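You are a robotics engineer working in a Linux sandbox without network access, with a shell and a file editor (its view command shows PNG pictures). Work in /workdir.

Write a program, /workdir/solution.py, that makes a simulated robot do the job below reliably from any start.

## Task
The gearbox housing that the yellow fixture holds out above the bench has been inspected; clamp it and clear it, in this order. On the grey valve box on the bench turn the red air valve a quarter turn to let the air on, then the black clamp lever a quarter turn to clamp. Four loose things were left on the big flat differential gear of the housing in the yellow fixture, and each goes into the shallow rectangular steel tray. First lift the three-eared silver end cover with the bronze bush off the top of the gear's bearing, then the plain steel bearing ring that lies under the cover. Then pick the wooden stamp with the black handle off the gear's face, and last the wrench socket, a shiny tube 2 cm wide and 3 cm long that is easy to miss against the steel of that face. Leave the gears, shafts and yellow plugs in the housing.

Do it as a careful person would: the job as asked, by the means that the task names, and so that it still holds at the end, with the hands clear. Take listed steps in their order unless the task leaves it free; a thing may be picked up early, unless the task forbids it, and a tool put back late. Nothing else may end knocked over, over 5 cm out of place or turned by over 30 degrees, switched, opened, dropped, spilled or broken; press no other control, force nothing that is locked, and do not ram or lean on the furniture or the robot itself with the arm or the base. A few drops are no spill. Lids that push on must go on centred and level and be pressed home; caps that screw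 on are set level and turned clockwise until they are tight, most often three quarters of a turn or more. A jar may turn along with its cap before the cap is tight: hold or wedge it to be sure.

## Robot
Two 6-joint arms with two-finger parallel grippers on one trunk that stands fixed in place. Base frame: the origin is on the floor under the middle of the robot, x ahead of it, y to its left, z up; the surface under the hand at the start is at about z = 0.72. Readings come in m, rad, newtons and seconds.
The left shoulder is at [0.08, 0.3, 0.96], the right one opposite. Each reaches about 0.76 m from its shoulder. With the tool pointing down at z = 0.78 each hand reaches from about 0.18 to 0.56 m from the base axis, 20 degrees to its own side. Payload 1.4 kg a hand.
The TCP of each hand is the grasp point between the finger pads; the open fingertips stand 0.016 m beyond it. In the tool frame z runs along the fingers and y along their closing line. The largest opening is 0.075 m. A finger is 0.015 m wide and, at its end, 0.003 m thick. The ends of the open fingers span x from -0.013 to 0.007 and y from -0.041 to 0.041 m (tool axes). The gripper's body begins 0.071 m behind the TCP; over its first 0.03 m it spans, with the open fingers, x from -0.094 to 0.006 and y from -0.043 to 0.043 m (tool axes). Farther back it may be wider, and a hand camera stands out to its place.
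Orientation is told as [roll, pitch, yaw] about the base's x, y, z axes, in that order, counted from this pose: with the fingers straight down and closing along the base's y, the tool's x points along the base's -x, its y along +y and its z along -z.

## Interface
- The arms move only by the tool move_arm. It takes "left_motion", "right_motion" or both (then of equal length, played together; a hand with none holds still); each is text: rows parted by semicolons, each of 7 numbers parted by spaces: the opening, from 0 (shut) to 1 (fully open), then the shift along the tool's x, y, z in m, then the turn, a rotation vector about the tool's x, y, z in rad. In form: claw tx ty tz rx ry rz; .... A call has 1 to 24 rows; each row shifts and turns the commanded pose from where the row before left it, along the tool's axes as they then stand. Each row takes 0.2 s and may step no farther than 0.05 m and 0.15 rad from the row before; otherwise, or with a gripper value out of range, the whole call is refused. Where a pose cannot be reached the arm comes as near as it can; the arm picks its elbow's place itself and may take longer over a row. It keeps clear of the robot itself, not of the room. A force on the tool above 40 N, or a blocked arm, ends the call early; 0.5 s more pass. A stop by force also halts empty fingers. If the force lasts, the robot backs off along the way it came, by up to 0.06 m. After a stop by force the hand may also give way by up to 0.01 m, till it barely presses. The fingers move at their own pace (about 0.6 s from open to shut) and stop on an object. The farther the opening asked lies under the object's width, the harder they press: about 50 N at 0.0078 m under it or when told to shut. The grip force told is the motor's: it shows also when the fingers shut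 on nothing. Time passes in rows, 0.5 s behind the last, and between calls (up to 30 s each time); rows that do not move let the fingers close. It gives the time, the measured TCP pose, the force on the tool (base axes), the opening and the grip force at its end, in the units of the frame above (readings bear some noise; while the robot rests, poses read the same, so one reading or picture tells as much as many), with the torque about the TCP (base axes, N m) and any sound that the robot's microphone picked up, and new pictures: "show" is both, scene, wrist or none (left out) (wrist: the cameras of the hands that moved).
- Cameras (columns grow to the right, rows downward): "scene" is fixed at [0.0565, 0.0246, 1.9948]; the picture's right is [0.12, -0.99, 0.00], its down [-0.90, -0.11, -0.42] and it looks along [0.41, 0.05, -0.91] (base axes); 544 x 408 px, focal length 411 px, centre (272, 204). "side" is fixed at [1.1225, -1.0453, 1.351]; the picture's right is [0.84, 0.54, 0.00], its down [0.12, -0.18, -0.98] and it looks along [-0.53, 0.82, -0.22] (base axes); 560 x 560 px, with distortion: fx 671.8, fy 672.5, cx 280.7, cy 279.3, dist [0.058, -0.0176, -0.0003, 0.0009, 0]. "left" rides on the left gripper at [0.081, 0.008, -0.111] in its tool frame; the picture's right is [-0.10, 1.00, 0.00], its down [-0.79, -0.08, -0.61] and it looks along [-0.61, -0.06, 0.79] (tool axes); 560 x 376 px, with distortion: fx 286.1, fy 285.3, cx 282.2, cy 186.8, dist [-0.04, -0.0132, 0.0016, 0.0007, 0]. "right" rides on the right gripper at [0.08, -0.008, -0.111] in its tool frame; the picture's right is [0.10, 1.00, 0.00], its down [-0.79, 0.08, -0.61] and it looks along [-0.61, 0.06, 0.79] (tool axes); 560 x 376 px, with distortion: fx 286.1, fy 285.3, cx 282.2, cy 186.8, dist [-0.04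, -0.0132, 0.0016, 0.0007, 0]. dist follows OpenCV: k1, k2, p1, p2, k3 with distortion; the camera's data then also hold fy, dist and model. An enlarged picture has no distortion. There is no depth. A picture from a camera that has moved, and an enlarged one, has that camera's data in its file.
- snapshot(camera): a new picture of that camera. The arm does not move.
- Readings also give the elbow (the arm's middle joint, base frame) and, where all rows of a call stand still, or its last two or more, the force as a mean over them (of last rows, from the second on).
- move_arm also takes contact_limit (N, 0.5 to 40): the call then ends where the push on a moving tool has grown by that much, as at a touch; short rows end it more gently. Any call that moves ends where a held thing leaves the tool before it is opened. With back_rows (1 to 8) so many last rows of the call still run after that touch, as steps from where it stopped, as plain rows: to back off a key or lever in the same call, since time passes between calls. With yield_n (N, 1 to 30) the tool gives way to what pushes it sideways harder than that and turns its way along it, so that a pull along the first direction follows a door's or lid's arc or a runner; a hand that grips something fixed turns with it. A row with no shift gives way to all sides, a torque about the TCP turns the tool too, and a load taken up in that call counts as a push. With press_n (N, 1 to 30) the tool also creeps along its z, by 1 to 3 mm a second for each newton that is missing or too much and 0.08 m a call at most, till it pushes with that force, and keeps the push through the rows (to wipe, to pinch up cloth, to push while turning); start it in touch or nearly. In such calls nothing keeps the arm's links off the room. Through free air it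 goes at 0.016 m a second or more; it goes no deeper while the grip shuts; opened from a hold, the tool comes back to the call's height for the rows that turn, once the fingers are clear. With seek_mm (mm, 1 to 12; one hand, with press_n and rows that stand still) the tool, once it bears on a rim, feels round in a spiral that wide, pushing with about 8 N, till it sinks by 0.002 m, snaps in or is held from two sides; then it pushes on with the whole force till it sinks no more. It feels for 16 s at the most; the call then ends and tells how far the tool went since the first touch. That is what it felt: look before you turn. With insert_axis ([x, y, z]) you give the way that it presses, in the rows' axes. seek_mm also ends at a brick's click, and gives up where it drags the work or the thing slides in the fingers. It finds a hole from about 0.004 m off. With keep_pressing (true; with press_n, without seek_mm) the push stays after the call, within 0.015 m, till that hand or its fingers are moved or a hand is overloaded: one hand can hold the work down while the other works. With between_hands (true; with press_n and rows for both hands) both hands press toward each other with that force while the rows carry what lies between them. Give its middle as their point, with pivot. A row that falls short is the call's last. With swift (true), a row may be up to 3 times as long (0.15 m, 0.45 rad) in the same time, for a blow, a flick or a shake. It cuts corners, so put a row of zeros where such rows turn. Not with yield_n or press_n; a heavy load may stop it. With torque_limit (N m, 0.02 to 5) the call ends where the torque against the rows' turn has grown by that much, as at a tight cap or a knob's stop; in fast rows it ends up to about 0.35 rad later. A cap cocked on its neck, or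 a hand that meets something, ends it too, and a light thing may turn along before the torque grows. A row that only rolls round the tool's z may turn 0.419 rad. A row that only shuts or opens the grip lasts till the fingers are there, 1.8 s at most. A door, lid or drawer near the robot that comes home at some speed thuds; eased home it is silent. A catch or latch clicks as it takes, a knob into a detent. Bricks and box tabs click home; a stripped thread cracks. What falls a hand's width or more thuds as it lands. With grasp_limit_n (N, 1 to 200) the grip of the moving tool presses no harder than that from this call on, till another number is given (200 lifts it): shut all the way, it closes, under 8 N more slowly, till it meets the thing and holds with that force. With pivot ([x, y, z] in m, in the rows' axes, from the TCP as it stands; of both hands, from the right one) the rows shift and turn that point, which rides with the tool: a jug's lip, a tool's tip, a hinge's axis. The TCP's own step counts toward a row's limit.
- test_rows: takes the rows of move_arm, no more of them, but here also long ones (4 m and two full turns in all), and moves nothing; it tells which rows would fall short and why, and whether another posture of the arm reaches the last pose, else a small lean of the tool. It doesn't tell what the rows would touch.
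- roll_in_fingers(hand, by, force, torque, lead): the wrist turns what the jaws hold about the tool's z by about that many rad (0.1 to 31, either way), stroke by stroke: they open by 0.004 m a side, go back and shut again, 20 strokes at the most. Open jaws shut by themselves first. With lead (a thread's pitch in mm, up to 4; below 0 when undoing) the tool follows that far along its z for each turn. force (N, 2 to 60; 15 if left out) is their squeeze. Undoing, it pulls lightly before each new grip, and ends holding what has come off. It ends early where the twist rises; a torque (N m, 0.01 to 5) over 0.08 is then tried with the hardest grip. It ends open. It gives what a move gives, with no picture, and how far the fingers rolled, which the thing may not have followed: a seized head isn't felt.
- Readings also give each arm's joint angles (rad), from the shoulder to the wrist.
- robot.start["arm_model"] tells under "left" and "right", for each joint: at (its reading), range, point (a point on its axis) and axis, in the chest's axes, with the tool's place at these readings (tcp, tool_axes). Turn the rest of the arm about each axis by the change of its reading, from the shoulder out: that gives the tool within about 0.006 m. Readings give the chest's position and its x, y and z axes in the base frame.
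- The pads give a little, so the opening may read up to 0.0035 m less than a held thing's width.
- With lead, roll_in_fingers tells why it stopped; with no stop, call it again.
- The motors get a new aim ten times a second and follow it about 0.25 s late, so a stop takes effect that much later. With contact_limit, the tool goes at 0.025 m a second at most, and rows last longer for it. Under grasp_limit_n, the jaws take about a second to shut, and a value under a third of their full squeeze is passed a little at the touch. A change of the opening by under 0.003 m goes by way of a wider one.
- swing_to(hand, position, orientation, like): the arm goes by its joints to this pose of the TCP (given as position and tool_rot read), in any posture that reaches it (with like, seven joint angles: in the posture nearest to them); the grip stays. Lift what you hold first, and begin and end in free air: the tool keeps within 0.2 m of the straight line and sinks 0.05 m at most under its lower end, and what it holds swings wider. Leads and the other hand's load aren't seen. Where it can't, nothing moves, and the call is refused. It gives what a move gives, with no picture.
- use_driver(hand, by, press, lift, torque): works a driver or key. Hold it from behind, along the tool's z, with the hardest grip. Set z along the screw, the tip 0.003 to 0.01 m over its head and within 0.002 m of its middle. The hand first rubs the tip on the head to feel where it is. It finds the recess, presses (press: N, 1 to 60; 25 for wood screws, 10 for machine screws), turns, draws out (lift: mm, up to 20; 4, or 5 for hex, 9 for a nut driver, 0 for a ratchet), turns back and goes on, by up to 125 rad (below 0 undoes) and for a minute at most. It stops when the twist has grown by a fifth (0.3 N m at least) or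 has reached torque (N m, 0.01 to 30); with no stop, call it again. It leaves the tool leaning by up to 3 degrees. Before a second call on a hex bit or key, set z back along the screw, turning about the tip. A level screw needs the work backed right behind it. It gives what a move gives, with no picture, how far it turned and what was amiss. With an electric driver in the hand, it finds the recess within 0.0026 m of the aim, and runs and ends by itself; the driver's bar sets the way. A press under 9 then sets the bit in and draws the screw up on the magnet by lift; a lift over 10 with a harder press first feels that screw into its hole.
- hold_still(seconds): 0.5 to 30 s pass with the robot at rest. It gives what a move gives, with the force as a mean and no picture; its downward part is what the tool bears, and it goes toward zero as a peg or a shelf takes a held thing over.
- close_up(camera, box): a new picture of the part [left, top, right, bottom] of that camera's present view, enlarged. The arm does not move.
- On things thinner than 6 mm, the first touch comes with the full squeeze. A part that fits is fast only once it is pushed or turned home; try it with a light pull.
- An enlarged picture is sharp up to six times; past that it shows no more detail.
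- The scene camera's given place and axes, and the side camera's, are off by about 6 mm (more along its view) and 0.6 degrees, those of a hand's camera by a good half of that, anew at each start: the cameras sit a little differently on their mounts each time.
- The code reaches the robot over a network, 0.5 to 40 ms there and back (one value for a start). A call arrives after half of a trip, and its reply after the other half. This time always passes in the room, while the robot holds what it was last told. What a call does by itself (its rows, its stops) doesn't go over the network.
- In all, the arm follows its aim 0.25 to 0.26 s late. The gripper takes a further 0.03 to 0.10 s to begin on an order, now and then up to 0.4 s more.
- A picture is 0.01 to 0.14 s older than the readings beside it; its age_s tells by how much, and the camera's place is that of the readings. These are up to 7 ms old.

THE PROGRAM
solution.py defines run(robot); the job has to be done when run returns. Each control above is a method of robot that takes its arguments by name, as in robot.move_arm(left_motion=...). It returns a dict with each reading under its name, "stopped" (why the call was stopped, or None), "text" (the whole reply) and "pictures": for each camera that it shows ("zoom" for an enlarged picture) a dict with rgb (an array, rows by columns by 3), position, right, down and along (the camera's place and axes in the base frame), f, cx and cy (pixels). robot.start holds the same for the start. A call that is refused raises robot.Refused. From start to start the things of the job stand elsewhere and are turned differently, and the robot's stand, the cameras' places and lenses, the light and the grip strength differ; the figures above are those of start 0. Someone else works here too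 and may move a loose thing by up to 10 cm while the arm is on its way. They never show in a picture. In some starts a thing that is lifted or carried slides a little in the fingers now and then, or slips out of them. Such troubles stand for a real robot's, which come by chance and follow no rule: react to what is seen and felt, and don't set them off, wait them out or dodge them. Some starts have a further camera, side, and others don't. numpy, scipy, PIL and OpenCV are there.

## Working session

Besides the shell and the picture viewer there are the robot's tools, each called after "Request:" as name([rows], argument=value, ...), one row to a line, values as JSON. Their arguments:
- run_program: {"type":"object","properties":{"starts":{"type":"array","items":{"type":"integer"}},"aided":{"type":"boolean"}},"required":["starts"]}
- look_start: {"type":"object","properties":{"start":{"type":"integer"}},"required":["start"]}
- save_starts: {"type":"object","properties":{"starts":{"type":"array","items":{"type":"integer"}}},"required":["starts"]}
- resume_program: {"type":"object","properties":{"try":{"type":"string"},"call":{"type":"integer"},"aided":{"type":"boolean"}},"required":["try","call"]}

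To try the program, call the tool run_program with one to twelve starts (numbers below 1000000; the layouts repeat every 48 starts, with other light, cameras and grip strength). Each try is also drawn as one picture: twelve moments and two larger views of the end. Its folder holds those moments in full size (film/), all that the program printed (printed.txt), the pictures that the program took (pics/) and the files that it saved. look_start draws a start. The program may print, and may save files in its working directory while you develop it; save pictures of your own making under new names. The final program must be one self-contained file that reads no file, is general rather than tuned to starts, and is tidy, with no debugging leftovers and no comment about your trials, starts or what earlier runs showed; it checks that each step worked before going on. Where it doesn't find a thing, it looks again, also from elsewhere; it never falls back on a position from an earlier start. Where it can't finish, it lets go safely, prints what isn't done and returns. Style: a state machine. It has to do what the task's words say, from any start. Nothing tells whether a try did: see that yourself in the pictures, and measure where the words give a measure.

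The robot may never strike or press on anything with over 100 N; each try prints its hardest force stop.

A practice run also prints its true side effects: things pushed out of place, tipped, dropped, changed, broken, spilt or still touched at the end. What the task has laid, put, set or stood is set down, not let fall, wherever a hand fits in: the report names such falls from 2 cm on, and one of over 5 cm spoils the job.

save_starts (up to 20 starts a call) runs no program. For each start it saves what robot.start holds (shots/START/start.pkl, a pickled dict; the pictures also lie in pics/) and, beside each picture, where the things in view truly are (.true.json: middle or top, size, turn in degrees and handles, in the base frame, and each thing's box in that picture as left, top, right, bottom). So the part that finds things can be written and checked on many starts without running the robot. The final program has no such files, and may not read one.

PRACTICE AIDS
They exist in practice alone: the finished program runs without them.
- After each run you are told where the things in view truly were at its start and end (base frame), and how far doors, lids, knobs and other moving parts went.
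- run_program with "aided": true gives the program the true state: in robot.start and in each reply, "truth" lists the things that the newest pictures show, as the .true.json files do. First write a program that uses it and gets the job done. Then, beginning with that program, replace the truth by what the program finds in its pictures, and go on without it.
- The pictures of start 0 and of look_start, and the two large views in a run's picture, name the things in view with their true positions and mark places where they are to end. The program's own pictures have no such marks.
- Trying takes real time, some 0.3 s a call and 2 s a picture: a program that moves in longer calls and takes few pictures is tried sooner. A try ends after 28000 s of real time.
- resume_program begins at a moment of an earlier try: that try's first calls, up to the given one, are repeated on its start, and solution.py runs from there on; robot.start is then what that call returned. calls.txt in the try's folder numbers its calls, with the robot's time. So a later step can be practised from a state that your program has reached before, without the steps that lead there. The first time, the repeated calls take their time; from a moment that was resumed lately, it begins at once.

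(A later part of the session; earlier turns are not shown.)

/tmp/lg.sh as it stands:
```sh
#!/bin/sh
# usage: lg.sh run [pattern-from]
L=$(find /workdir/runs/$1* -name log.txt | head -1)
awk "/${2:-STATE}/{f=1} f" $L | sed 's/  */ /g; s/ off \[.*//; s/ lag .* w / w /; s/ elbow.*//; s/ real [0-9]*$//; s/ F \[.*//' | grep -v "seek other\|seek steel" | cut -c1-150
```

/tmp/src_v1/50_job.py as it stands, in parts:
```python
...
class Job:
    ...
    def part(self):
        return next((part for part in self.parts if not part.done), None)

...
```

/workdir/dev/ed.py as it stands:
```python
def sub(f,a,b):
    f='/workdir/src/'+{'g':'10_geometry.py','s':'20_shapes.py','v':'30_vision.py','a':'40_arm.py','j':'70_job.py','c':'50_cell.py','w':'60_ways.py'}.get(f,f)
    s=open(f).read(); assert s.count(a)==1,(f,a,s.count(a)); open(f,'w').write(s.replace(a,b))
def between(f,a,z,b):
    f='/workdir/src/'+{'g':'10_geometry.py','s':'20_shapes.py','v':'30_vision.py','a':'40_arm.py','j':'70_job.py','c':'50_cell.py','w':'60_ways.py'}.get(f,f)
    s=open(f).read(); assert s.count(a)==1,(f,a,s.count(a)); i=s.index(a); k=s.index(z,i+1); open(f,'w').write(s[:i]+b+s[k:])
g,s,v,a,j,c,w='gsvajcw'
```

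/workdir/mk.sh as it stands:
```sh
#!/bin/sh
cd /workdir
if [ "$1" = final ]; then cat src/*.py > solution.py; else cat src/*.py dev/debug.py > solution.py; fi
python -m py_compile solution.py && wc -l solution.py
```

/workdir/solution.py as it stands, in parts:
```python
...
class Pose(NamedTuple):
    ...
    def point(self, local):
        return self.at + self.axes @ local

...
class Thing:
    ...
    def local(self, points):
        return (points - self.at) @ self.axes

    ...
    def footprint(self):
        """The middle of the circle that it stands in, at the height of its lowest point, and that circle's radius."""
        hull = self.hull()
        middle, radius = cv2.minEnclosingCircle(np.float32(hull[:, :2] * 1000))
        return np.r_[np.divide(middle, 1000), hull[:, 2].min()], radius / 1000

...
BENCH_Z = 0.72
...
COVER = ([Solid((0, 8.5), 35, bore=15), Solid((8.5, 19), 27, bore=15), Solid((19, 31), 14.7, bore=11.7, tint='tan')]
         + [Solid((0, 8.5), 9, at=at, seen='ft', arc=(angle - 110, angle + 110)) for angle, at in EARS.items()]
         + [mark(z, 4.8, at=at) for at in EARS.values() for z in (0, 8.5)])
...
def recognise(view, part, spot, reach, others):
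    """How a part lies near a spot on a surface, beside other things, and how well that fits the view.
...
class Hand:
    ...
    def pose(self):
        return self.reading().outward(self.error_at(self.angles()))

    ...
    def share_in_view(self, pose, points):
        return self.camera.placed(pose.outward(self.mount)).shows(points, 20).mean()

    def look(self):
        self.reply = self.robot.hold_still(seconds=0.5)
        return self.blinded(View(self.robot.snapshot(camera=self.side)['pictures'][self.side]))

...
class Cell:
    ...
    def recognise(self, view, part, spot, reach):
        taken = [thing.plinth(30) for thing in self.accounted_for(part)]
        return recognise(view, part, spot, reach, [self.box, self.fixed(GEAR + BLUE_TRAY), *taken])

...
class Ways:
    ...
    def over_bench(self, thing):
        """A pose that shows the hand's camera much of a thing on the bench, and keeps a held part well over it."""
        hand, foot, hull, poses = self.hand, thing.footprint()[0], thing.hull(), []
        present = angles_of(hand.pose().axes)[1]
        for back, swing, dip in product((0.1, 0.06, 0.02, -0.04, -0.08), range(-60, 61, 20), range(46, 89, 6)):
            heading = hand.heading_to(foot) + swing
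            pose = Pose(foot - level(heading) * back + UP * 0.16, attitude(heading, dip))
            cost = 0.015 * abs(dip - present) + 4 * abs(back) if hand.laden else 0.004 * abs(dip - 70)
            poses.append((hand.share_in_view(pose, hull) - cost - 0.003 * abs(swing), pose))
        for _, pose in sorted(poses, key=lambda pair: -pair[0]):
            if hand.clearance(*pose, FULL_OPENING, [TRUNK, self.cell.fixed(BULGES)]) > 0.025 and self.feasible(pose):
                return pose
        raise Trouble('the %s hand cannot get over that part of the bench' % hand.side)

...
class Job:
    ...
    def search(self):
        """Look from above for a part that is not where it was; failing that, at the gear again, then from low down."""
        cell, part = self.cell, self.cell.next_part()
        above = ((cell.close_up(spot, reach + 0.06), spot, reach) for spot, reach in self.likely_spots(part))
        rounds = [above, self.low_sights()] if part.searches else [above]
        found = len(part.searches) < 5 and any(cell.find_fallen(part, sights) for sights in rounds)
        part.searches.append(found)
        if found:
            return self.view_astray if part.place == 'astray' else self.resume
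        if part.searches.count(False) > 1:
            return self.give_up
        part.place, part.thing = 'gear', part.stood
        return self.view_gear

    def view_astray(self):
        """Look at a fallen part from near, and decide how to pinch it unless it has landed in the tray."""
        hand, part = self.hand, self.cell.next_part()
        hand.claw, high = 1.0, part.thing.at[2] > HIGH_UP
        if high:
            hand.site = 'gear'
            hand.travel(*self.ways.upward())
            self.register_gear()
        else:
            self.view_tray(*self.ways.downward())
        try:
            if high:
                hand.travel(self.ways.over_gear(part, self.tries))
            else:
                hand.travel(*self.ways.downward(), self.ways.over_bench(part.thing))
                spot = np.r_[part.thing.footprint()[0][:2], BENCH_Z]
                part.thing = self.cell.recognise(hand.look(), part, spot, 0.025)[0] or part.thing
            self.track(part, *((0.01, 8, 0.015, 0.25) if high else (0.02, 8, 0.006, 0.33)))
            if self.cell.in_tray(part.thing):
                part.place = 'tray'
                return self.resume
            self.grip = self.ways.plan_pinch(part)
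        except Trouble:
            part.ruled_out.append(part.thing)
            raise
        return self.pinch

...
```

```bash
cd /workdir/dev; cat > /tmp/e9.py <<'EOF'
from ed import *
sub(w,"""            poses.append((hand.share_in_view(pose, hull) - cost - 0.003 * abs(swing), pose))
""","""            sight = thing.local(pose.point(hand.mount.at))
            edge_on = max(0.4 - abs(sight[2]) / np.linalg.norm(sight), 0) if thing.shape is COVER else 0
            poses.append((hand.share_in_view(pose, hull) - cost - edge_on - 0.003 * abs(swing), pose))
""")
sub(j,"""                spot = np.r_[part.thing.footprint()[0][:2], BENCH_Z]
                part.thing = self.cell.recognise(hand.look(), part, spot, 0.025)[0] or part.thing
""","""                view, spot = hand.look(), np.r_[part.thing.footprint()[0][:2], BENCH_Z]
                thing, score = self.cell.recognise(view, part, spot, 0.025)
                part.thing = thing or part.thing
                if score < 0.33:
                    thing, score = self.cell.recognise(view, part, spot, 0.055)
                    part.thing = thing if score > 0.38 else part.thing
""")
sub(j,"""        part.place, part.thing = 'gear', part.stood
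        return self.view_gear
""","""        part.place, part.thing, part.ruled_out = 'gear', part.stood, []
        return self.view_gear
""")
EOF
PYTHONPATH=. python /tmp/e9.py; cat hook5.py; sed -n 105,112p ../runs/088_start9001/calls.txt; cat ../runs/088_start9001/printed.txt; grep -n -A8 "def shifted\|def carried" ../solution.py | head -30
```

```text
# ================================================================ resume hook: survey from stored pictures
import json as _json, glob as _glob
_CFG = _json.load(open('/workdir/dev/resume.json'))
def _pic(f):
    c = _json.load(open(f[:-3] + 'json')); c['rgb'] = cv2.imread(f)[..., ::-1].copy(); return c
class _Replay:
    def __init__(self, r):
        self._r, self.now = r, r.start
        self.cfg = min(_CFG, key=lambda c: abs(c['time'] - r.start['time_s']))
        self.dir = '/workdir/runs/%s/pics/' % self.cfg['run']
        self.start = _pk.load(open('/workdir/shots/%s/start.pkl' % self.cfg['run'].split('start')[1], 'rb'))
        self.zooms = sorted(_glob.glob(self.dir + '00?_zoom.png'))
    def close_up(self, **k):
        return {'pictures': {'zoom': _pic(self.zooms.pop(0))}} if self.zooms else self._r.close_up(**k)
    def __getattr__(self, k): return getattr(self._r, k)
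_survey5 = Job.survey
def _sv5(self):
    _survey5(self); r = self.robot._r; r.zooms = []; cfg = r.cfg; cell = self.cell
    self.turned, self.hand = 2, self.ways.hand
    for h in self.hands: h.reply = r.now; h.command = h.reading(); h.adrift = True
    cell.levers = [Thing(l.shape, l.at, cell.box.yaw + L.stop) for l, L in zip(cell.levers, LEVERS)]
    scenes = sorted(_glob.glob(r.dir + '*_scene.png'))
    cell.backdrop = np.median([View(_pic(f)).detail() for f in scenes[1:4]], axis=0)
    above = View(_pic([f for f in sorted(_glob.glob(r.dir + '*_zoom.png')) if f > scenes[1]][0]))
    for p in (cell.cover, cell.stamp, cell.socket): cell.find_on_gear(p, above)
    for p, at in zip(cell.parts, cfg['laid']): p.place, p.thing = 'tray', Thing(p.shape, [*at, 0.724])
    part = cell.next_part(); part.place = cfg.get('place', 'astray'); self.hand.site = 'gear'; part.searches = cfg.get('searches', [])
    self.grip = Grip(part, self.hand.pose(), part.opening, part.widths, 0)
    return self.recover
_sv5.__name__ = 'survey'; Job.survey = _sv5
_resume5 = Job.resume
def _rs5(self):
    if self.cell.parts[len(self.robot._r.cfg['laid'])].place == 'tray': print('RECOVERED'); return None
    return _resume5(self)
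_rs5.__name__ = 'resume'; Job.resume = _rs5
_run5 = run
def run(robot): _run5(_Replay(robot))
105 148.0 s snapshot
106 149.4 s close_up
107 157.1 s move_arm
108 158.2 s move_arm
109 159.0 s swing_to
110 162.7 s move_arm
111 162.7 s snapshot
112 163.9 s close_up
Setback: the left arm stopped in row 21 (left hand): the held thing left the tool; the commanded pose is now the measured one.
Setback: the end cover is not where it was.
Not done: the end cover, the bearing ring, the stamp, the socket.
186:    def shifted(self, shift):
187-        return Thing(self.shape, self.at + shift, self.axes)
188-
189-    def swung(self, centre, angle):
190-        return Thing(self.shape, *Pose(self.at, self.axes).swung(centre, angle))
191-
192-    def distance(self, points):
193-        local = self.local(points)
194-        return np.min([s.distance(local) for s in self.shape if s.filled] + [np.ones(local.shape[:-1])], axis=0)
--
461:    def carried(self, thing):
462-        return Thing(thing.shape, self.turn @ thing.at + self.shift, self.turn @ thing.axes)
463-
464-    def undone(self, pose):
465-        """A camera's or hand's pose, moved the other way, so that the things may stay where they are."""
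466-        return Pose(self.shift, self.turn).inward(pose)
467-
468-
469-def seek(view, things, reach, swing=0.0, others=(), samples=2000, allowed=None, rise=0.0, tilt=0.0):
```

Request:
save_starts(starts=[9001])

```text
shots/9001: start.pkl, pics/000_scene.true.json, pics/000_right.true.json, pics/000_left.true.json, pics/000_side.true.json
```

```bash
cd /workdir; echo '[{"run": "088_start9001", "time": 157.1, "laid": []}]' > dev/resume.json; ./mk.sh; cat dev/hook5.py >> solution.py; python -m py_compile solution.py; ls runs/088_start9001/pics | grep png | head -12 | tr '\n' ' '
```

```text
1998 solution.py
000_left.png 000_right.png 000_scene.png 000_side.png 001_zoom.png 002_zoom.png 003_zoom.png 007_right.png 035_right.png 056_right.png 075_right.png 079_scene.png 
```

Request:
resume_program(try="088_start9001", call=107, aided=true)

```text
start 9001: the program ran to its end; ended at 634 s after 178 calls; force stops 0; side effects: none; picture: runs/090_start9001/film.png
truly, at the start (base frame, m): red air valve middle [0.63, -0.146, 0.794], turned to 0.0 degrees (shut 0.0, open 90.0); black clamp lever middle [0.646, -0.255, 0.794], turned to 90.0 degrees (shut 0.0, open 90.0); bearing end cover middle [0.68, 0.246, 1.227], turned -90.0 degrees; steel drip tray middle [0.421, -0.005, 0.732], turned -30.0 degrees; bearing outer ring middle [0.677, 0.249, 1.209], turned -90.0 degrees; inspection stamp middle [0.608, 0.208, 1.195], turned -59.0 degrees; socket middle [0.615, 0.29, 1.175], turned -90.0 degrees; taper roller bearing middle [0.61, 0.31, 0.735], turned -90.0 degrees; taper roller bearing middle [0.61, 0.23, 0.735], turned -60.0 degrees; taper roller bearing middle [0.61, 0.15, 0.735], turned -30.0 degrees; blue parts tray middle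 [0.66, 0.19, 0.729], turned -90.0 degrees; taper roller bearing middle [0.61, 0.07, 0.735], turned 0.0 degrees; plugs drawer middle [0.436, -0.07, 0.597], slid to 0.0 (shut 0.0, open 0.36); differential gear middle [0.677, 0.249, 1.111], turned -39.0 degrees; bolts drawer middle [0.436, -0.57, 0.597], slid to 0.0 (shut 0.0, open 0.36); short-pinion output shaft middle [0.732, 0.135, 1.082], turned -22.0 degrees
truly, at the end (base frame, m): red air valve middle [0.646, -0.13, 0.794], turned to 90.0 degrees (shut 0.0, open 90.0); black clamp lever middle [0.63, -0.271, 0.794], turned to -0.0 degrees (shut 0.0, open 90.0); bearing end cover middle [0.415, -0.051, 0.745], turned -69.0 degrees; steel drip tray middle [0.421, -0.005, 0.732], turned -30.0 degrees; bearing outer ring middle [0.677, 0.249, 1.209], turned -90.0 degrees; inspection stamp middle [0.608, 0.209, 1.195], turned -59.0 degrees; socket middle [0.615, 0.29, 1.175], turned -90.0 degrees; bronze bush middle [0.415, -0.051, 0.734], slid to 0.0 (shut 0.0, open 0.011); taper roller bearing middle [0.61, 0.07, 0.735], turned 0.0 degrees; taper roller bearing middle [0.61, 0.15, 0.735], turned -30.0 degrees; plugs drawer middle [0.436, -0.07, 0.597], slid to 0.0 (shut 0.0, open 0.36); taper roller bearing middle [0.61, 0.23, 0.735], turned -60.0 degrees; blue parts tray middle [0.66, 0.19, 0.729], turned -90.0 degrees; taper roller bearing middle [0.61, 0.31, 0.735], turned -90.0 degrees; bolts drawer middle [0.436, -0.57, 0.597], slid to 0.0 (shut 0.0, open 0.36); short-pinion output shaft middle [0.732, 0.135, 1.082], turned -22.0 degrees
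truly, parts that move: red air valve turns from 0 (shut) to 90 (open) degrees: 0 at the start, 0 to 90 on the way, 90 at the end; black clamp lever turns from 0 (shut) to 90 (open) degrees: 90 at the start, -0 to 90 on the way, -0 at the end; plugs drawer slides from 0 (shut) to 360 (open) mm: 0 at the start, 0 to 0 on the way, 0 at the end; bolts drawer slides from 0 (shut) to 360 (open) mm: 0 at the start, 0 to 0 on the way, 0 at the end; gauge power key slides from 0 (shut) to 2 (open) mm: -0 at the start, -0 to -0 on the way, -0 at the end; gauge plunger slides from 0 (shut) to 37 (open) mm: -0 at the start, -0 to -0 on the way, -0 at the end; gauge lifting lever turns from 0 (shut) to 60 (open) degrees: -0 at the start, -0 to -0 on the way, -0 at the end; bronze bush slides from 0 (shut) to 11 (open) mm: 0 at the start, 0 to 0 on the way, 0 at the end
Setback: the fingers did not get the end cover.
Setback: the fingers did not get the end cover.
RECOVERED
Not done: the bearing ring, the stamp, the socket.
[633.0] END real 528
```

```bash
cd /workdir; /tmp/lg.sh 089 "STATE recover" | grep -v "^ *move\|TRUTH bearing outer\|TRUTH insp\|TRUTH sock" | head -90
```

```text
find: ‘/workdir/runs/089*’: No such file or directory
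```

```bash
cd /workdir; ./mk.sh final; /tmp/lg.sh 090 "STATE recover" | grep -v "TRUTH bearing outer\|TRUTH insp\|TRUTH sock" | grep -i "STATE\|recognise\|cover\|Setback\|pinch\|grip" | cut -c1-125 | head -75; ls runs/090_start9001/pics | grep left.png | tr '\n' ' '; grep -n -A22 "def pinch_poses" solution.py; grep -n -A22 "def reach_in" solution.py
```

```text
1830 solution.py
[ 0.0] STATE recover end cover
[ 0.0] STATE search end cover
[171.8] TRUTH bearing end cover [459. 267. 745.] -100.0 tilt 138 [0.701, 0.789]
[171.8] recognise bearing end cover 13 spot [448.8 277.6 720. ] foot [440.2 272.5 719.4] tilt 137 e 0.51
[195.3] recognise bearing end cover 18 spot [ 662.1 248.9 1161. ] foot [ 653.9 200.1 1159.3] tilt 135 e 0.25
[195.3] STATE view_astray end cover
[229.9] recognise bearing end cover 20 spot [440.2 272.5 720. ] foot [452.9 271.7 718.3] tilt 136 e 0.46
[229.9] seek bearing end cover [21] at [457.8 266.8 753.9] yaw -27 moved [ 0.7 -1.3 -1.3] e 0.56 t 0.00
[229.9] plan_pinch [429.9 236.9 782.2] [33.4 48. 21.4] local [-22.9 36.8 1.1] opening 42 merit -5.5
[229.9] STATE pinch end cover
[253.4] seek bearing end cover [22] at [449.6 274.9 750.2] yaw -27 moved [-8.1 8.1 -3.7] e 0.36 t 0.00
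[256.6] seek bearing end cover [23] at [452.5 275.4 749.7] yaw -27 moved [ 2.9 0.5 -0.5] e 0.34 t 0.00
[265.0] TROUBLE the fingers did not get the end cover
[265.0] STATE recover end cover
[269.3] STATE search end cover
[273.2] TRUTH bearing end cover [464. 272. 745.] -97.0 tilt 138 [0.701, 0.789]
[273.2] recognise bearing end cover 26 spot [455. 280.2 720. ] foot [445.6 277.3 719.6] tilt 137 e 0.50
[296.7] recognise bearing end cover 31 spot [448.3 279.1 720. ] foot [445.3 277.1 719.5] tilt 137 e 0.51
[296.7] recognise bearing end cover 32 spot [ 662.1 248.9 1161. ] foot [ 653.8 200.2 1159.6] tilt 135 e 0.26
[296.7] STATE view_astray end cover
[349.5] recognise bearing end cover 34 spot [445.3 277.1 720. ] foot [449.5 279.7 719.2] tilt 137 e 0.51
[349.5] seek bearing end cover [35] at [456.5 275.8 756.1] yaw -19 moved [ 0.6 -1. -1.1] e 0.57 t 0.00
[349.5] plan_pinch [432.2 241.9 784.6] [39.3 60. 25.7] local [-24.3 37. -0.4] opening 42 merit -9.1
[349.5] STATE pinch end cover
[371.5] seek bearing end cover [36] at [453.7 264.5 759. ] yaw -19 moved [ -2.8 -11.3 3. ] e 0.40 t 0.00
[374.3] seek bearing end cover [37] at [449.9 269.8 760.8] yaw -19 moved [-3.8 5.3 1.8] e 0.45 t 0.00
[382.6] TROUBLE the fingers did not get the end cover
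[382.6] STATE recover end cover
[387.1] STATE search end cover
[391.4] recognise bearing end cover 40 spot [455. 280.2 720. ] foot [445.8 277.3 719.7] tilt 137 e 0.50
[413.6] recognise bearing end cover 45 spot [443.4 272.7 720. ] foot [445.2 277.1 719.4] tilt 137 e 0.51
[413.6] recognise bearing end cover 46 spot [ 662.1 248.9 1161. ] foot [ 653.9 200.2 1159.8] tilt 136 e 0.26
[413.6] STATE view_astray end cover
[465.1] recognise bearing end cover 48 spot [445.8 277.3 720. ] foot [448. 280.3 719.4] tilt 137 e 0.48
[465.1] seek bearing end cover [49] at [454.3 275.8 755.3] yaw -21 moved [ 0.2 -1.5 -1.9] e 0.58 t 0.00
[465.1] plan_pinch [426.6 285.1 766.8] [-81.7 66. 46.7] local [-24. 0. 9.5] opening 43 merit -9.5
[465.1] STATE pinch end cover
[485.7] seek bearing end cover [50] at [452.2 290.6 755.9] yaw -21 moved [-2.1 14.8 0.6] e 0.43 t 0.00
[488.7] seek bearing end cover [51] at [454. 289.3 753.4] yaw -21 moved [ 1.8 -1.2 -2.4] e 0.51 t 0.00
[497.3] STATE lift end cover
[502.1] STATE lay_down end cover
[515.1] TRUTH bearing end cover [417. -2. 855.] -64.0 tilt 95 [0.802, 0.908]
[520.3] TRUTH bearing end cover [428. -72. 822.] -58.0 tilt 135 [0.777, 0.867]
[532.2] STATE check_laid end cover
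[534.8] TRUTH bearing end cover [415. -83. 745.] -76.0 tilt 180 [0.735, 0.755]
[534.8] seek bearing end cover [55] at [398.8 -63.7 761.8] yaw 23 moved [-10.6 -15.9 0. ] e 0.06 t 0.00
[537.5] seek bearing end cover [57] at [397. -52. 761.8] yaw 39 moved [-12.4 -4.3 0. ] e 0.10 t 0.00
[537.5] STATE search end cover
[543.1] recognise bearing end cover 60 spot [401.8 -83.6 720. ] foot [397.6 -80.1 719.7] tilt 179 e 0.76
[543.1] STATE view_astray end cover
[565.9] recognise bearing end cover 62 spot [397.6 -80.1 720. ] foot [397.5 -84.6 719.2] tilt 177 e 0.42
[565.9] seek bearing end cover [63] at [395.2 -82.3 754.6] yaw 14 moved [-2.2 2.1 3.6] e 0.50 t 0.00
[565.9] plan_pinch [410.7 -62.4 759.6] [-45.8 72. -0.3] local [ 21.8 -12.3 0. ] opening 44 merit 0.6
[565.9] STATE pinch end cover
[584.1] seek bearing end cover [64] at [395.1 -77.8 759.3] yaw 14 moved [-0.2 4.5 4.6] e 0.48 t 0.00
[586.8] seek bearing end cover [65] at [394.9 -77.4 761.4] yaw 14 moved [-0.2 0.4 2.1] e 0.42 t 0.00
[598.8] STATE lift end cover
[604.1] STATE lay_down end cover
[615.6] TRUTH bearing end cover [396. -5. 869.] -90.0 tilt 177 [0.856, 0.882]
[619.4] TRUTH bearing end cover [414. -52. 817.] -70.0 tilt 179 [0.806, 0.828]
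[631.5] STATE check_laid end cover
[633.0] TRUTH bearing end cover [415. -51. 745.] -69.0 tilt 180 [0.735, 0.755]
[633.0] seek bearing end cover [69] at [395.7 -50.1 755.8] yaw 21 moved [-1.9 -3.7 0. ] e 0.51 t 0.00
150_left.png 153_left.png 156_left.png 160_left.png 163_left.png 192_left.png 195_left.png 198_left.png 202_left.png 205_left.png 231_left.png 234_left.png 236_left.png 241_left.png 244_left.png 258_left.png 261_left.png 271_left.png 275_left.png 282_left.png 285_left.png 288_left.png 292_left.png 295_left.png 313_left.png 316_left.png 326_left.png 1275:    def pinch_poses(self, thing, pinch, dips):
1276-        """Poses with the pads at a pinch and the fingers clear of what the thing lies on, and what each costs."""
1277-        hand, lifts = self.hand, np.arange(0, 0.0085, 0.001)
1278-        straight, ground = hand.heading_to(thing.at), Thing([Solid((-50, 1), 60)], thing.footprint()[0])
1279-        for twist, dip in product(range(0, 360, pinch.every), dips):
1280-            point = thing.world((level(twist) * pinch.radius + UP * pinch.z) / 1000)
1281-            across = thing.axes @ spin(twist) @ pinch.closing
1282-            across *= math.copysign(1, across @ level(straight + 90))
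1283-            heading, roll = bearing(across) - 90, math.degrees(math.atan2(across[2], np.linalg.norm(across[:2])))
1284-            axes = attitude(heading, dip, roll)
1285-            places = point - axes @ PAD + UP * lifts[:, None]
1286-            free = np.minimum(hand.clearance(places, axes, pinch.width / 1000 + 0.003, [thing, ground]),
1287-                              hand.clearance(places, axes, pinch.opening(), [ground])) > -0.001
1288-            if abs(roll) < 50 and free.any():
1289-                cost = 1e-4 * abs(roll) + 4e-5 * abs(wrap(heading - straight))
1290-                cost += 0.3 * lifts[free.argmax()] + 3e-5 * abs(dip - np.mean(dips))
1291-                yield Pose(places[free.argmax()], axes), cost
1292-
1293-    def plan_pinch(self, part):
1294-        """The way to take up a fallen part, as it lies, that leaves the most room round the hand."""
1295-        hand, cell, grips = self.hand, self.cell, []
1296-        if part.thing.at[2] > HIGH_UP:
1297-            dips, margin, near = range(0, 41, 5), -0.006, [cell.fixed(GEAR), *cell.things_on('gear')]
1778:    def reach_in(self):
1779-        """Go the last of the way to the grip along the fingers, and shut them."""
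1780-        hand, goal = self.hand, self.grip.pose
1781-        for pose in (goal.backed(0.025), goal.backed(0.01), goal):
1782-            hand.creep(pose)
1783-            hand.aim(pose.at)
1784-            if np.linalg.norm(hand.pose().at - pose.at) > 0.012:
1785-                break
1786-        self.shut(np.linalg.norm(hand.pose().at - goal.at) < 0.009)
1787-
1788-    def shut(self, arrived):
1789-        """At first only far enough to feel the part, so that one that gives way is not flung off."""
1790-        for width in (self.grip.widths[0] - 0.001, 0.0):
1791-            if arrived:
1792-                self.hand.open_to(width)
1793-            if not (arrived and self.holding()):
1794-                self.grip.part.missed.append(self.grip.pose.heading())
1795-                raise Trouble('the fingers did not get the %s' % self.grip.part.name)
1796-
1797-    def set_down(self, place):
1798-        """Lower the held part until its edge is down, let it swing flat in a light grip, and let go."""
1799-        hand, grip = self.hand, self.grip
1800-        tilt = angles_of(place.axes)[1] - angles_of(grip.pose.axes)[1]
```

```bash
cd /workdir; cp solution.py dev/final_091.py; diff dev/final_088.py solution.py; awk 'length>120' solution.py | wc -l
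```

```text
1196c1196,1198
<             poses.append((hand.share_in_view(pose, hull) - cost - 0.003 * abs(swing), pose))
---
>             sight = thing.local(pose.point(hand.mount.at))
>             edge_on = max(0.4 - abs(sight[2]) / np.linalg.norm(sight), 0) if thing.shape is COVER else 0
>             poses.append((hand.share_in_view(pose, hull) - cost - edge_on - 0.003 * abs(swing), pose))
1650c1652
<         part.place, part.thing = 'gear', part.stood
---
>         part.place, part.thing, part.ruled_out = 'gear', part.stood, []
1668,1669c1670,1675
<                 spot = np.r_[part.thing.footprint()[0][:2], BENCH_Z]
<                 part.thing = self.cell.recognise(hand.look(), part, spot, 0.025)[0] or part.thing
---
>                 view, spot = hand.look(), np.r_[part.thing.footprint()[0][:2], BENCH_Z]
>                 thing, score = self.cell.recognise(view, part, spot, 0.025)
>                 part.thing = thing or part.thing
>                 if score < 0.33:
>                     thing, score = self.cell.recognise(view, part, spot, 0.055)
>                     part.thing = thing if score > 0.38 else part.thing
0
```

Request:
run_program(starts=[9012,9013,9014,9015,9016,9017,9018,9019,9020,9021,9022,9023])

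```text
start 9012: the program ran to its end; ended at 432 s after 253 calls; force stops 0; side effects: none; picture: runs/091_start9012/film.png
truly, at the start (base frame, m): red air valve middle [0.53, -0.146, 0.794], turned to 0.0 degrees (shut 0.0, open 90.0); black clamp lever middle [0.546, -0.255, 0.794], turned to 90.0 degrees (shut 0.0, open 90.0); bearing end cover middle [0.58, 0.246, 1.227], turned -90.0 degrees; steel drip tray middle [0.293, -0.127, 0.732], turned 11.0 degrees; bearing outer ring middle [0.577, 0.249, 1.209], turned -90.0 degrees; inspection stamp middle [0.508, 0.208, 1.195], turned -59.0 degrees; socket middle [0.515, 0.29, 1.175], turned -90.0 degrees; taper roller bearing middle [0.51, 0.31, 0.735], turned -90.0 degrees; taper roller bearing middle [0.51, 0.23, 0.735], turned -60.0 degrees; taper roller bearing middle [0.51, 0.15, 0.735], turned -30.0 degrees; blue parts tray middle [0.56, 0.19, 0.729], turned -90.0 degrees; taper roller bearing middle [0.51, 0.07, 0.735], turned 0.0 degrees; differential gear middle [0.577, 0.249, 1.111], turned -39.0 degrees; plugs drawer middle [0.336, -0.07, 0.597], slid to 0.0 (shut 0.0, open 0.36); gauge plunger middle [0.59, -0.63, 0.801], slid to -0.0 (shut 0.0, open 0.037); bolts drawer middle [0.336, -0.57, 0.597], slid to 0.0 (shut 0.0, open 0.36)
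truly, at the end (base frame, m): red air valve middle [0.546, -0.13, 0.794], turned to 90.0 degrees (shut 0.0, open 90.0); black clamp lever middle [0.53, -0.271, 0.794], turned to -0.0 degrees (shut 0.0, open 90.0); bearing end cover middle [0.319, -0.163, 0.734], turned -150.0 degrees; steel drip tray middle [0.293, -0.127, 0.732], turned 11.0 degrees; bearing outer ring middle [0.252, -0.08, 0.732], turned 143.0 degrees; inspection stamp middle [0.324, -0.064, 0.758], turned -111.0 degrees; socket middle [0.261, -0.199, 0.738], turned -152.0 degrees; differential gear middle [0.577, 0.249, 1.111], turned -39.0 degrees; taper roller bearing middle [0.51, 0.31, 0.735], turned -90.0 degrees; taper roller bearing middle [0.51, 0.23, 0.735], turned -60.0 degrees; taper roller bearing middle [0.51, 0.15, 0.735], turned -30.0 degrees; short-pinion output shaft middle [0.632, 0.135, 1.082], turned -22.0 degrees; gauge lifting lever middle [0.595, -0.674, 0.858], turned to -0.0 degrees (shut 0.0, open 60.0); blue parts tray middle [0.56, 0.19, 0.729], turned -90.0 degrees; gauge plunger middle [0.59, -0.63, 0.801], slid to -0.0 (shut 0.0, open 0.037); taper roller bearing middle [0.51, 0.07, 0.735], turned 0.0 degrees
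truly, parts that move: red air valve turns from 0 (shut) to 90 (open) degrees: 0 at the start, 0 to 90 on the way, 90 at the end; black clamp lever turns from 0 (shut) to 90 (open) degrees: 90 at the start, -0 to 90 on the way, -0 at the end; plugs drawer slides from 0 (shut) to 360 (open) mm: 0 at the start, 0 to 0 on the way, 0 at the end; gauge plunger slides from 0 (shut) to 37 (open) mm: -0 at the start, -0 to -0 on the way, -0 at the end; bolts drawer slides from 0 (shut) to 360 (open) mm: 0 at the start, 0 to 0 on the way, 0 at the end; gauge lifting lever turns from 0 (shut) to 60 (open) degrees: -0 at the start, -0 to -0 on the way, -0 at the end; bronze bush slides from 0 (shut) to 11 (open) mm: 0 at the start, 0 to 0 on the way, 0 at the end; yellow clamp jaw slides from -3 (shut) to 40 (open) mm: 0.7 at the start, 0.7 to 0.7 on the way, 0.7 at the end
All done.

start 9013: the program ran to its end; ended at 437 s after 257 calls; force stops 0; side effects: none; picture: runs/091_start9013/film.png
truly, at the start (base frame, m): red air valve middle [0.53, -0.146, 0.794], turned to 0.0 degrees (shut 0.0, open 90.0); black clamp lever middle [0.546, -0.255, 0.794], turned to 90.0 degrees (shut 0.0, open 90.0); bearing end cover middle [0.58, 0.246, 1.227], turned -90.0 degrees; steel drip tray middle [0.305, -0.003, 0.732], turned -72.0 degrees; bearing outer ring middle [0.577, 0.249, 1.209], turned -90.0 degrees; inspection stamp middle [0.508, 0.208, 1.195], turned -59.0 degrees; socket middle [0.515, 0.29, 1.175], turned -90.0 degrees; taper roller bearing middle [0.51, 0.31, 0.735], turned -90.0 degrees; taper roller bearing middle [0.51, 0.23, 0.735], turned -60.0 degrees; taper roller bearing middle [0.51, 0.15, 0.735], turned -30.0 degrees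; blue parts tray middle [0.56, 0.19, 0.729], turned -90.0 degrees; taper roller bearing middle [0.51, 0.07, 0.735], turned 0.0 degrees; differential gear middle [0.577, 0.249, 1.111], turned -39.0 degrees; plugs drawer middle [0.336, -0.07, 0.597], slid to 0.0 (shut 0.0, open 0.36); gauge plunger middle [0.59, -0.63, 0.801], slid to -0.0 (shut 0.0, open 0.037); bolts drawer middle [0.336, -0.57, 0.597], slid to 0.0 (shut 0.0, open 0.36)
truly, at the end (base frame, m): red air valve middle [0.546, -0.13, 0.794], turned to 90.0 degrees (shut 0.0, open 90.0); black clamp lever middle [0.53, -0.271, 0.794], turned to -0.0 degrees (shut 0.0, open 90.0); bearing end cover middle [0.343, 0.009, 0.734], turned -151.0 degrees; steel drip tray middle [0.305, -0.004, 0.732], turned -71.0 degrees; bearing outer ring middle [0.267, -0.048, 0.732], turned 158.0 degrees; inspection stamp middle [0.245, 0.019, 0.758], turned -147.0 degrees; socket middle [0.356, 0.067, 0.738], turned -155.0 degrees; differential gear middle [0.577, 0.249, 1.111], turned -39.0 degrees; taper roller bearing middle [0.51, 0.31, 0.735], turned -90.0 degrees; taper roller bearing middle [0.51, 0.15, 0.735], turned -30.0 degrees; gauge power key middle [0.578, -0.63, 0.855], slid to -0.0 (shut 0.0, open 0.002); short-pinion output shaft middle [0.632, 0.135, 1.082], turned -22.0 degrees; bronze bush middle [0.343, 0.009, 0.745], slid to 0.0 (shut 0.0, open 0.011); blue parts tray middle [0.56, 0.19, 0.729], turned -90.0 degrees; taper roller bearing middle [0.51, 0.07, 0.735], turned 0.0 degrees; gauge lifting lever middle [0.595, -0.674, 0.858], turned to -0.0 degrees (shut 0.0, open 60.0)
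truly, parts that move: red air valve turns from 0 (shut) to 90 (open) degrees: 0 at the start, 0 to 90 on the way, 90 at the end; black clamp lever turns from 0 (shut) to 90 (open) degrees: 90 at the start, -0 to 90 on the way, -0 at the end; plugs drawer slides from 0 (shut) to 360 (open) mm: 0 at the start, 0 to 0 on the way, 0 at the end; gauge plunger slides from 0 (shut) to 37 (open) mm: -0 at the start, -0 to -0 on the way, -0 at the end; bolts drawer slides from 0 (shut) to 360 (open) mm: 0 at the start, 0 to 0 on the way, 0 at the end; bronze bush slides from 0 (shut) to 11 (open) mm: 0 at the start, 0 to 0 on the way, 0 at the end; yellow clamp jaw slides from -3 (shut) to 40 (open) mm: 0.7 at the start, 0.7 to 0.7 on the way, 0.7 at the end; gauge lifting lever turns from 0 (shut) to 60 (open) degrees: -0 at the start, -0 to -0 on the way, -0 at the end
All done.

start 9014: the program ran to its end; ended at 426 s after 256 calls; force stops 0; side effects: none; picture: runs/091_start9014/film.png
truly, at the start (base frame, m): red air valve middle [0.58, -0.146, 0.794], turned to 0.0 degrees (shut 0.0, open 90.0); black clamp lever middle [0.596, -0.255, 0.794], turned to 90.0 degrees (shut 0.0, open 90.0); bearing end cover middle [0.63, 0.246, 1.227], turned -90.0 degrees; steel drip tray middle [0.363, -0.103, 0.732], turned 25.0 degrees; bearing outer ring middle [0.627, 0.249, 1.209], turned -90.0 degrees; inspection stamp middle [0.558, 0.208, 1.195], turned -59.0 degrees; socket middle [0.565, 0.29, 1.175], turned -90.0 degrees; taper roller bearing middle [0.56, 0.31, 0.735], turned -90.0 degrees; taper roller bearing middle [0.56, 0.23, 0.735], turned -60.0 degrees; taper roller bearing middle [0.56, 0.15, 0.735], turned -30.0 degrees;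 blue parts tray middle [0.61, 0.19, 0.729], turned -90.0 degrees; plugs drawer middle [0.386, -0.07, 0.597], slid to 0.0 (shut 0.0, open 0.36); taper roller bearing middle [0.56, 0.07, 0.735], turned 0.0 degrees; differential gear middle [0.627, 0.249, 1.111], turned -39.0 degrees; gauge plunger middle [0.64, -0.63, 0.801], slid to -0.0 (shut 0.0, open 0.037)
truly, at the end (base frame, m): red air valve middle [0.596, -0.13, 0.794], turned to 89.4 degrees (shut 0.0, open 90.0); black clamp lever middle [0.58, -0.271, 0.794], turned to -0.0 degrees (shut 0.0, open 90.0); bearing end cover middle [0.395, -0.132, 0.734], turned -139.0 degrees; steel drip tray middle [0.363, -0.103, 0.732], turned 24.0 degrees; bearing outer ring middle [0.316, -0.072, 0.732], turned -119.0 degrees; inspection stamp middle [0.375, -0.034, 0.758], turned -103.0 degrees; socket middle [0.346, -0.188, 0.738], turned -126.0 degrees; differential gear middle [0.627, 0.249, 1.111], turned -39.0 degrees; taper roller bearing middle [0.56, 0.31, 0.735], turned -90.0 degrees; taper roller bearing middle [0.56, 0.23, 0.735], turned -60.0 degrees; taper roller bearing middle [0.56, 0.15, 0.735], turned -30.0 degrees; short-pinion output shaft middle [0.682, 0.135, 1.082], turned -22.0 degrees; blue parts tray middle [0.61, 0.19, 0.729], turned -90.0 degrees; taper roller bearing middle [0.56, 0.07, 0.735], turned 0.0 degrees; wide-gear output shaft middle [0.758, 0.261, 1.079], turned -5.0 degrees; gearbox housing middle [0.706, 0.218, 1.061], turned -39.0 degrees
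truly, parts that move: red air valve turns from 0 (shut) to 90 (open) degrees: 0 at the start, 0 to 89.4 on the way, 89.4 at the end; black clamp lever turns from 0 (shut) to 90 (open) degrees: 90 at the start, -0 to 90 on the way, -0 at the end; plugs drawer slides from 0 (shut) to 360 (open) mm: 0 at the start, 0 to 0 on the way, 0 at the end; gauge plunger slides from 0 (shut) to 37 (open) mm: -0 at the start, -0 to -0 on the way, -0 at the end; gauge lifting lever turns from 0 (shut) to 60 (open) degrees: -0 at the start, -0 to -0 on the way, -0 at the end; bronze bush slides from 0 (shut) to 11 (open) mm: 0 at the start, 0 to 0 on the way, 0 at the end; bolts drawer slides from 0 (shut) to 360 (open) mm: 0 at the start, 0 to 0 on the way, 0 at the end; yellow clamp jaw slides from -3 (shut) to 40 (open) mm: 0.7 at the start, 0.7 to 0.7 on the way, 0.7 at the end
All done.

start 9015: the program ran to its end; ended at 421 s after 248 calls; force stops 0; side effects: none; picture: runs/091_start9015/film.png
truly, at the start (base frame, m): red air valve middle [0.53, -0.146, 0.794], turned to 0.0 degrees (shut 0.0, open 90.0); black clamp lever middle [0.546, -0.255, 0.794], turned to 90.0 degrees (shut 0.0, open 90.0); bearing end cover middle [0.58, 0.246, 1.227], turned -90.0 degrees; steel drip tray middle [0.364, -0.158, 0.732], turned -87.0 degrees; bearing outer ring middle [0.577, 0.249, 1.209], turned -90.0 degrees; inspection stamp middle [0.508, 0.208, 1.195], turned -59.0 degrees; socket middle [0.515, 0.29, 1.175], turned -90.0 degrees; taper roller bearing middle [0.51, 0.31, 0.735], turned -90.0 degrees; taper roller bearing middle [0.51, 0.23, 0.735], turned -60.0 degrees; taper roller bearing middle [0.51, 0.15, 0.735], turned -30.0 degrees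; blue parts tray middle [0.56, 0.19, 0.729], turned -90.0 degrees; taper roller bearing middle [0.51, 0.07, 0.735], turned 0.0 degrees; differential gear middle [0.577, 0.249, 1.111], turned -39.0 degrees; plugs drawer middle [0.336, -0.07, 0.597], slid to 0.0 (shut 0.0, open 0.36); gauge plunger middle [0.59, -0.63, 0.801], slid to -0.0 (shut 0.0, open 0.037); bolts drawer middle [0.336, -0.57, 0.597], slid to 0.0 (shut 0.0, open 0.36)
truly, at the end (base frame, m): red air valve middle [0.546, -0.13, 0.794], turned to 90.0 degrees (shut 0.0, open 90.0); black clamp lever middle [0.53, -0.271, 0.794], turned to -0.0 degrees (shut 0.0, open 90.0); bearing end cover middle [0.403, -0.17, 0.734], turned -144.0 degrees; steel drip tray middle [0.364, -0.158, 0.732], turned -87.0 degrees; bearing outer ring middle [0.319, -0.124, 0.732], turned -178.0 degrees; inspection stamp middle [0.309, -0.197, 0.758], turned -122.0 degrees; socket middle [0.418, -0.104, 0.738], turned -150.0 degrees; differential gear middle [0.577, 0.249, 1.111], turned -39.0 degrees; taper roller bearing middle [0.51, 0.23, 0.735], turned -60.0 degrees; taper roller bearing middle [0.51, 0.31, 0.735], turned -90.0 degrees; taper roller bearing middle [0.51, 0.15, 0.735], turned -30.0 degrees; short-pinion output shaft middle [0.632, 0.135, 1.082], turned -22.0 degrees; blue parts tray middle [0.56, 0.19, 0.729], turned -90.0 degrees; gauge lifting lever middle [0.595, -0.674, 0.858], turned to -0.0 degrees (shut 0.0, open 60.0); gauge plunger middle [0.59, -0.63, 0.801], slid to -0.0 (shut 0.0, open 0.037); taper roller bearing middle [0.51, 0.07, 0.735], turned 0.0 degrees
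truly, parts that move: red air valve turns from 0 (shut) to 90 (open) degrees: 0 at the start, 0 to 90 on the way, 90 at the end; black clamp lever turns from 0 (shut) to 90 (open) degrees: 90 at the start, -0 to 90 on the way, -0 at the end; plugs drawer slides from 0 (shut) to 360 (open) mm: 0 at the start, 0 to 0 on the way, 0 at the end; gauge plunger slides from 0 (shut) to 37 (open) mm: -0 at the start, -0 to -0 on the way, -0 at the end; bolts drawer slides from 0 (shut) to 360 (open) mm: 0 at the start, 0 to 0 on the way, 0 at the end; bronze bush slides from 0 (shut) to 11 (open) mm: 0 at the start, 0 to 0 on the way, 0 at the end; yellow clamp jaw slides from -3 (shut) to 40 (open) mm: 0.7 at the start, 0.7 to 0.7 on the way, 0.7 at the end; gauge lifting lever turns from 0 (shut) to 60 (open) degrees: -0 at the start, -0 to -0 on the way, -0 at the end
All done.

start 9016: the program ran to its end; ended at 428 s after 247 calls; force stops 0; side effects: none; picture: runs/091_start9016/film.png
truly, at the start (base frame, m): red air valve middle [0.58, -0.146, 0.794], turned to 0.0 degrees (shut 0.0, open 90.0); black clamp lever middle [0.596, -0.255, 0.794], turned to 90.0 degrees (shut 0.0, open 90.0); bearing end cover middle [0.63, 0.246, 1.227], turned -90.0 degrees; steel drip tray middle [0.396, -0.195, 0.732], turned 55.0 degrees; bearing outer ring middle [0.627, 0.249, 1.209], turned -90.0 degrees; inspection stamp middle [0.558, 0.208, 1.195], turned -59.0 degrees; socket middle [0.565, 0.29, 1.175], turned -90.0 degrees; taper roller bearing middle [0.56, 0.31, 0.735], turned -90.0 degrees; taper roller bearing middle [0.56, 0.23, 0.735], turned -60.0 degrees; taper roller bearing middle [0.56, 0.15, 0.735], turned -30.0 degrees;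 blue parts tray middle [0.61, 0.19, 0.729], turned -90.0 degrees; plugs drawer middle [0.386, -0.07, 0.597], slid to 0.0 (shut 0.0, open 0.36); taper roller bearing middle [0.56, 0.07, 0.735], turned 0.0 degrees; bolts drawer middle [0.386, -0.57, 0.597], slid to 0.0 (shut 0.0, open 0.36); differential gear middle [0.627, 0.249, 1.111], turned -39.0 degrees; gauge plunger middle [0.64, -0.63, 0.801], slid to -0.0 (shut 0.0, open 0.037)
truly, at the end (base frame, m): red air valve middle [0.596, -0.13, 0.794], turned to 90.0 degrees (shut 0.0, open 90.0); black clamp lever middle [0.58, -0.271, 0.794], turned to -0.0 degrees (shut 0.0, open 90.0); bearing end cover middle [0.419, -0.232, 0.734], turned -144.0 degrees; steel drip tray middle [0.396, -0.195, 0.732], turned 55.0 degrees; bearing outer ring middle [0.375, -0.156, 0.732], turned -157.0 degrees; inspection stamp middle [0.32, -0.193, 0.758], turned -118.0 degrees; socket middle [0.455, -0.175, 0.738], turned -160.0 degrees; differential gear middle [0.627, 0.249, 1.111], turned -39.0 degrees; taper roller bearing middle [0.56, 0.31, 0.735], turned -90.0 degrees; taper roller bearing middle [0.56, 0.23, 0.735], turned -60.0 degrees; taper roller bearing middle [0.56, 0.15, 0.735], turned -30.0 degrees; short-pinion output shaft middle [0.682, 0.135, 1.082], turned -22.0 degrees; blue parts tray middle [0.61, 0.19, 0.729], turned -90.0 degrees; taper roller bearing middle [0.56, 0.07, 0.735], turned 0.0 degrees; gearbox housing middle [0.706, 0.218, 1.061], turned -39.0 degrees; wide-gear output shaft middle [0.758, 0.261, 1.079], turned -5.0 degrees
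truly, parts that move: red air valve turns from 0 (shut) to 90 (open) degrees: 0 at the start, 0 to 90 on the way, 90 at the end; black clamp lever turns from 0 (shut) to 90 (open) degrees: 90 at the start, -0 to 90 on the way, -0 at the end; plugs drawer slides from 0 (shut) to 360 (open) mm: 0 at the start, 0 to 0 on the way, 0 at the end; bolts drawer slides from 0 (shut) to 360 (open) mm: 0 at the start, 0 to 0 on the way, 0 at the end; gauge plunger slides from 0 (shut) to 37 (open) mm: -0 at the start, -0 to -0 on the way, -0 at the end; bronze bush slides from 0 (shut) to 11 (open) mm: 0 at the start, 0 to 0 on the way, 0 at the end; yellow clamp jaw slides from -3 (shut) to 40 (open) mm: 0.7 at the start, 0.7 to 0.7 on the way, 0.7 at the end; gauge lifting lever turns from 0 (shut) to 60 (open) degrees: -0 at the start, -0 to -0 on the way, -0 at the end
All done.

start 9017: the program ran to its end; ended at 489 s after 296 calls; force stops 0; side effects: none; picture: runs/091_start9017/film.png
truly, at the start (base frame, m): red air valve middle [0.58, -0.146, 0.794], turned to 0.0 degrees (shut 0.0, open 90.0); black clamp lever middle [0.596, -0.255, 0.794], turned to 90.0 degrees (shut 0.0, open 90.0); bearing end cover middle [0.63, 0.246, 1.227], turned -90.0 degrees; steel drip tray middle [0.336, -0.081, 0.732], turned -157.0 degrees; bearing outer ring middle [0.627, 0.249, 1.209], turned -90.0 degrees; inspection stamp middle [0.558, 0.208, 1.195], turned -59.0 degrees; socket middle [0.565, 0.29, 1.175], turned -90.0 degrees; taper roller bearing middle [0.56, 0.31, 0.735], turned -90.0 degrees; taper roller bearing middle [0.56, 0.23, 0.735], turned -60.0 degrees; taper roller bearing middle [0.56, 0.15, 0.735], turned -30.0 degrees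; blue parts tray middle [0.61, 0.19, 0.729], turned -90.0 degrees; plugs drawer middle [0.386, -0.07, 0.597], slid to 0.0 (shut 0.0, open 0.36); taper roller bearing middle [0.56, 0.07, 0.735], turned 0.0 degrees; bolts drawer middle [0.386, -0.57, 0.597], slid to 0.0 (shut 0.0, open 0.36); differential gear middle [0.627, 0.249, 1.111], turned -39.0 degrees; gauge plunger middle [0.64, -0.63, 0.801], slid to -0.0 (shut 0.0, open 0.037)
truly, at the end (base frame, m): red air valve middle [0.596, -0.13, 0.794], turned to 90.0 degrees (shut 0.0, open 90.0); black clamp lever middle [0.58, -0.271, 0.794], turned to -0.0 degrees (shut 0.0, open 90.0); bearing end cover middle [0.364, -0.106, 0.734], turned -138.0 degrees; steel drip tray middle [0.336, -0.081, 0.732], turned -157.0 degrees; bearing outer ring middle [0.349, -0.018, 0.732], turned 147.0 degrees; inspection stamp middle [0.28, -0.043, 0.758], turned -131.0 degrees; socket middle [0.323, -0.157, 0.738], turned -141.0 degrees; differential gear middle [0.627, 0.249, 1.111], turned -39.0 degrees; taper roller bearing middle [0.56, 0.31, 0.735], turned -90.0 degrees; taper roller bearing middle [0.56, 0.23, 0.735], turned -60.0 degrees; taper roller bearing middle [0.56, 0.15, 0.735], turned -30.0 degrees; short-pinion output shaft middle [0.682, 0.135, 1.082], turned -22.0 degrees; blue parts tray middle [0.61, 0.19, 0.729], turned -90.0 degrees; taper roller bearing middle [0.56, 0.07, 0.735], turned 0.0 degrees; wide-gear output shaft middle [0.758, 0.261, 1.079], turned -5.0 degrees; gearbox housing middle [0.706, 0.218, 1.061], turned -39.0 degrees
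truly, parts that move: red air valve turns from 0 (shut) to 90 (open) degrees: 0 at the start, 0 to 90 on the way, 90 at the end; black clamp lever turns from 0 (shut) to 90 (open) degrees: 90 at the start, -0 to 90 on the way, -0 at the end; plugs drawer slides from 0 (shut) to 360 (open) mm: 0 at the start, 0 to 0 on the way, 0 at the end; bolts drawer slides from 0 (shut) to 360 (open) mm: 0 at the start, 0 to 0 on the way, 0 at the end; gauge plunger slides from 0 (shut) to 37 (open) mm: -0 at the start, -0 to -0 on the way, -0 at the end; bronze bush slides from 0 (shut) to 11 (open) mm: 0 at the start, 0 to 0 on the way, 0 at the end; yellow clamp jaw slides from -3 (shut) to 40 (open) mm: 0.7 at the start, 0.7 to 0.7 on the way, 0.7 at the end; gauge power key slides from 0 (shut) to 2 (open) mm: -0 at the start, -0 to -0 on the way, -0 at the end
Setback: the fingers did not get the bearing ring.
Setback: the left arm stopped in row 24 (left hand): the held thing left the tool; the commanded pose is now the measured one.
All done.

start 9018: the program ran to its end; ended at 449 s after 264 calls; force stops 0; side effects: none; picture: runs/091_start9018/film.png
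truly, at the start (base frame, m): red air valve middle [0.63, -0.146, 0.794], turned to 0.0 degrees (shut 0.0, open 90.0); black clamp lever middle [0.646, -0.255, 0.794], turned to 90.0 degrees (shut 0.0, open 90.0); bearing end cover middle [0.68, 0.246, 1.227], turned -90.0 degrees; steel drip tray middle [0.408, -0.075, 0.732], turned 56.0 degrees; bearing outer ring middle [0.677, 0.249, 1.209], turned -90.0 degrees; inspection stamp middle [0.608, 0.208, 1.195], turned -59.0 degrees; socket middle [0.615, 0.29, 1.175], turned -90.0 degrees; taper roller bearing middle [0.61, 0.31, 0.735], turned -90.0 degrees; taper roller bearing middle [0.61, 0.23, 0.735], turned -60.0 degrees; taper roller bearing middle [0.61, 0.15, 0.735], turned -30.0 degrees; blue parts tray middle [0.66, 0.19, 0.729], turned -90.0 degrees; taper roller bearing middle [0.61, 0.07, 0.735], turned 0.0 degrees; differential gear middle [0.677, 0.249, 1.111], turned -39.0 degrees; plugs drawer middle [0.436, -0.07, 0.597], slid to 0.0 (shut 0.0, open 0.36); bolts drawer middle [0.436, -0.57, 0.597], slid to 0.0 (shut 0.0, open 0.36); short-pinion output shaft middle [0.732, 0.135, 1.082], turned -22.0 degrees
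truly, at the end (base frame, m): red air valve middle [0.646, -0.13, 0.794], turned to 90.0 degrees (shut 0.0, open 90.0); black clamp lever middle [0.63, -0.271, 0.794], turned to -0.0 degrees (shut 0.0, open 90.0); bearing end cover middle [0.432, -0.113, 0.734], turned -122.0 degrees; steel drip tray middle [0.408, -0.075, 0.732], turned 56.0 degrees; bearing outer ring middle [0.391, -0.03, 0.732], turned -91.0 degrees; inspection stamp middle [0.336, -0.077, 0.758], turned -88.0 degrees; socket middle [0.473, -0.049, 0.738], turned -168.0 degrees; differential gear middle [0.677, 0.249, 1.111], turned -39.0 degrees; taper roller bearing middle [0.61, 0.31, 0.735], turned -90.0 degrees; taper roller bearing middle [0.61, 0.23, 0.735], turned -60.0 degrees; taper roller bearing middle [0.61, 0.15, 0.735], turned -30.0 degrees; short-pinion output shaft middle [0.732, 0.135, 1.082], turned -22.0 degrees; blue parts tray middle [0.66, 0.19, 0.729], turned -90.0 degrees; taper roller bearing middle [0.61, 0.07, 0.735], turned 0.0 degrees; gearbox housing middle [0.756, 0.218, 1.061], turned -39.0 degrees; wide-gear output shaft middle [0.808, 0.261, 1.079], turned -5.0 degrees
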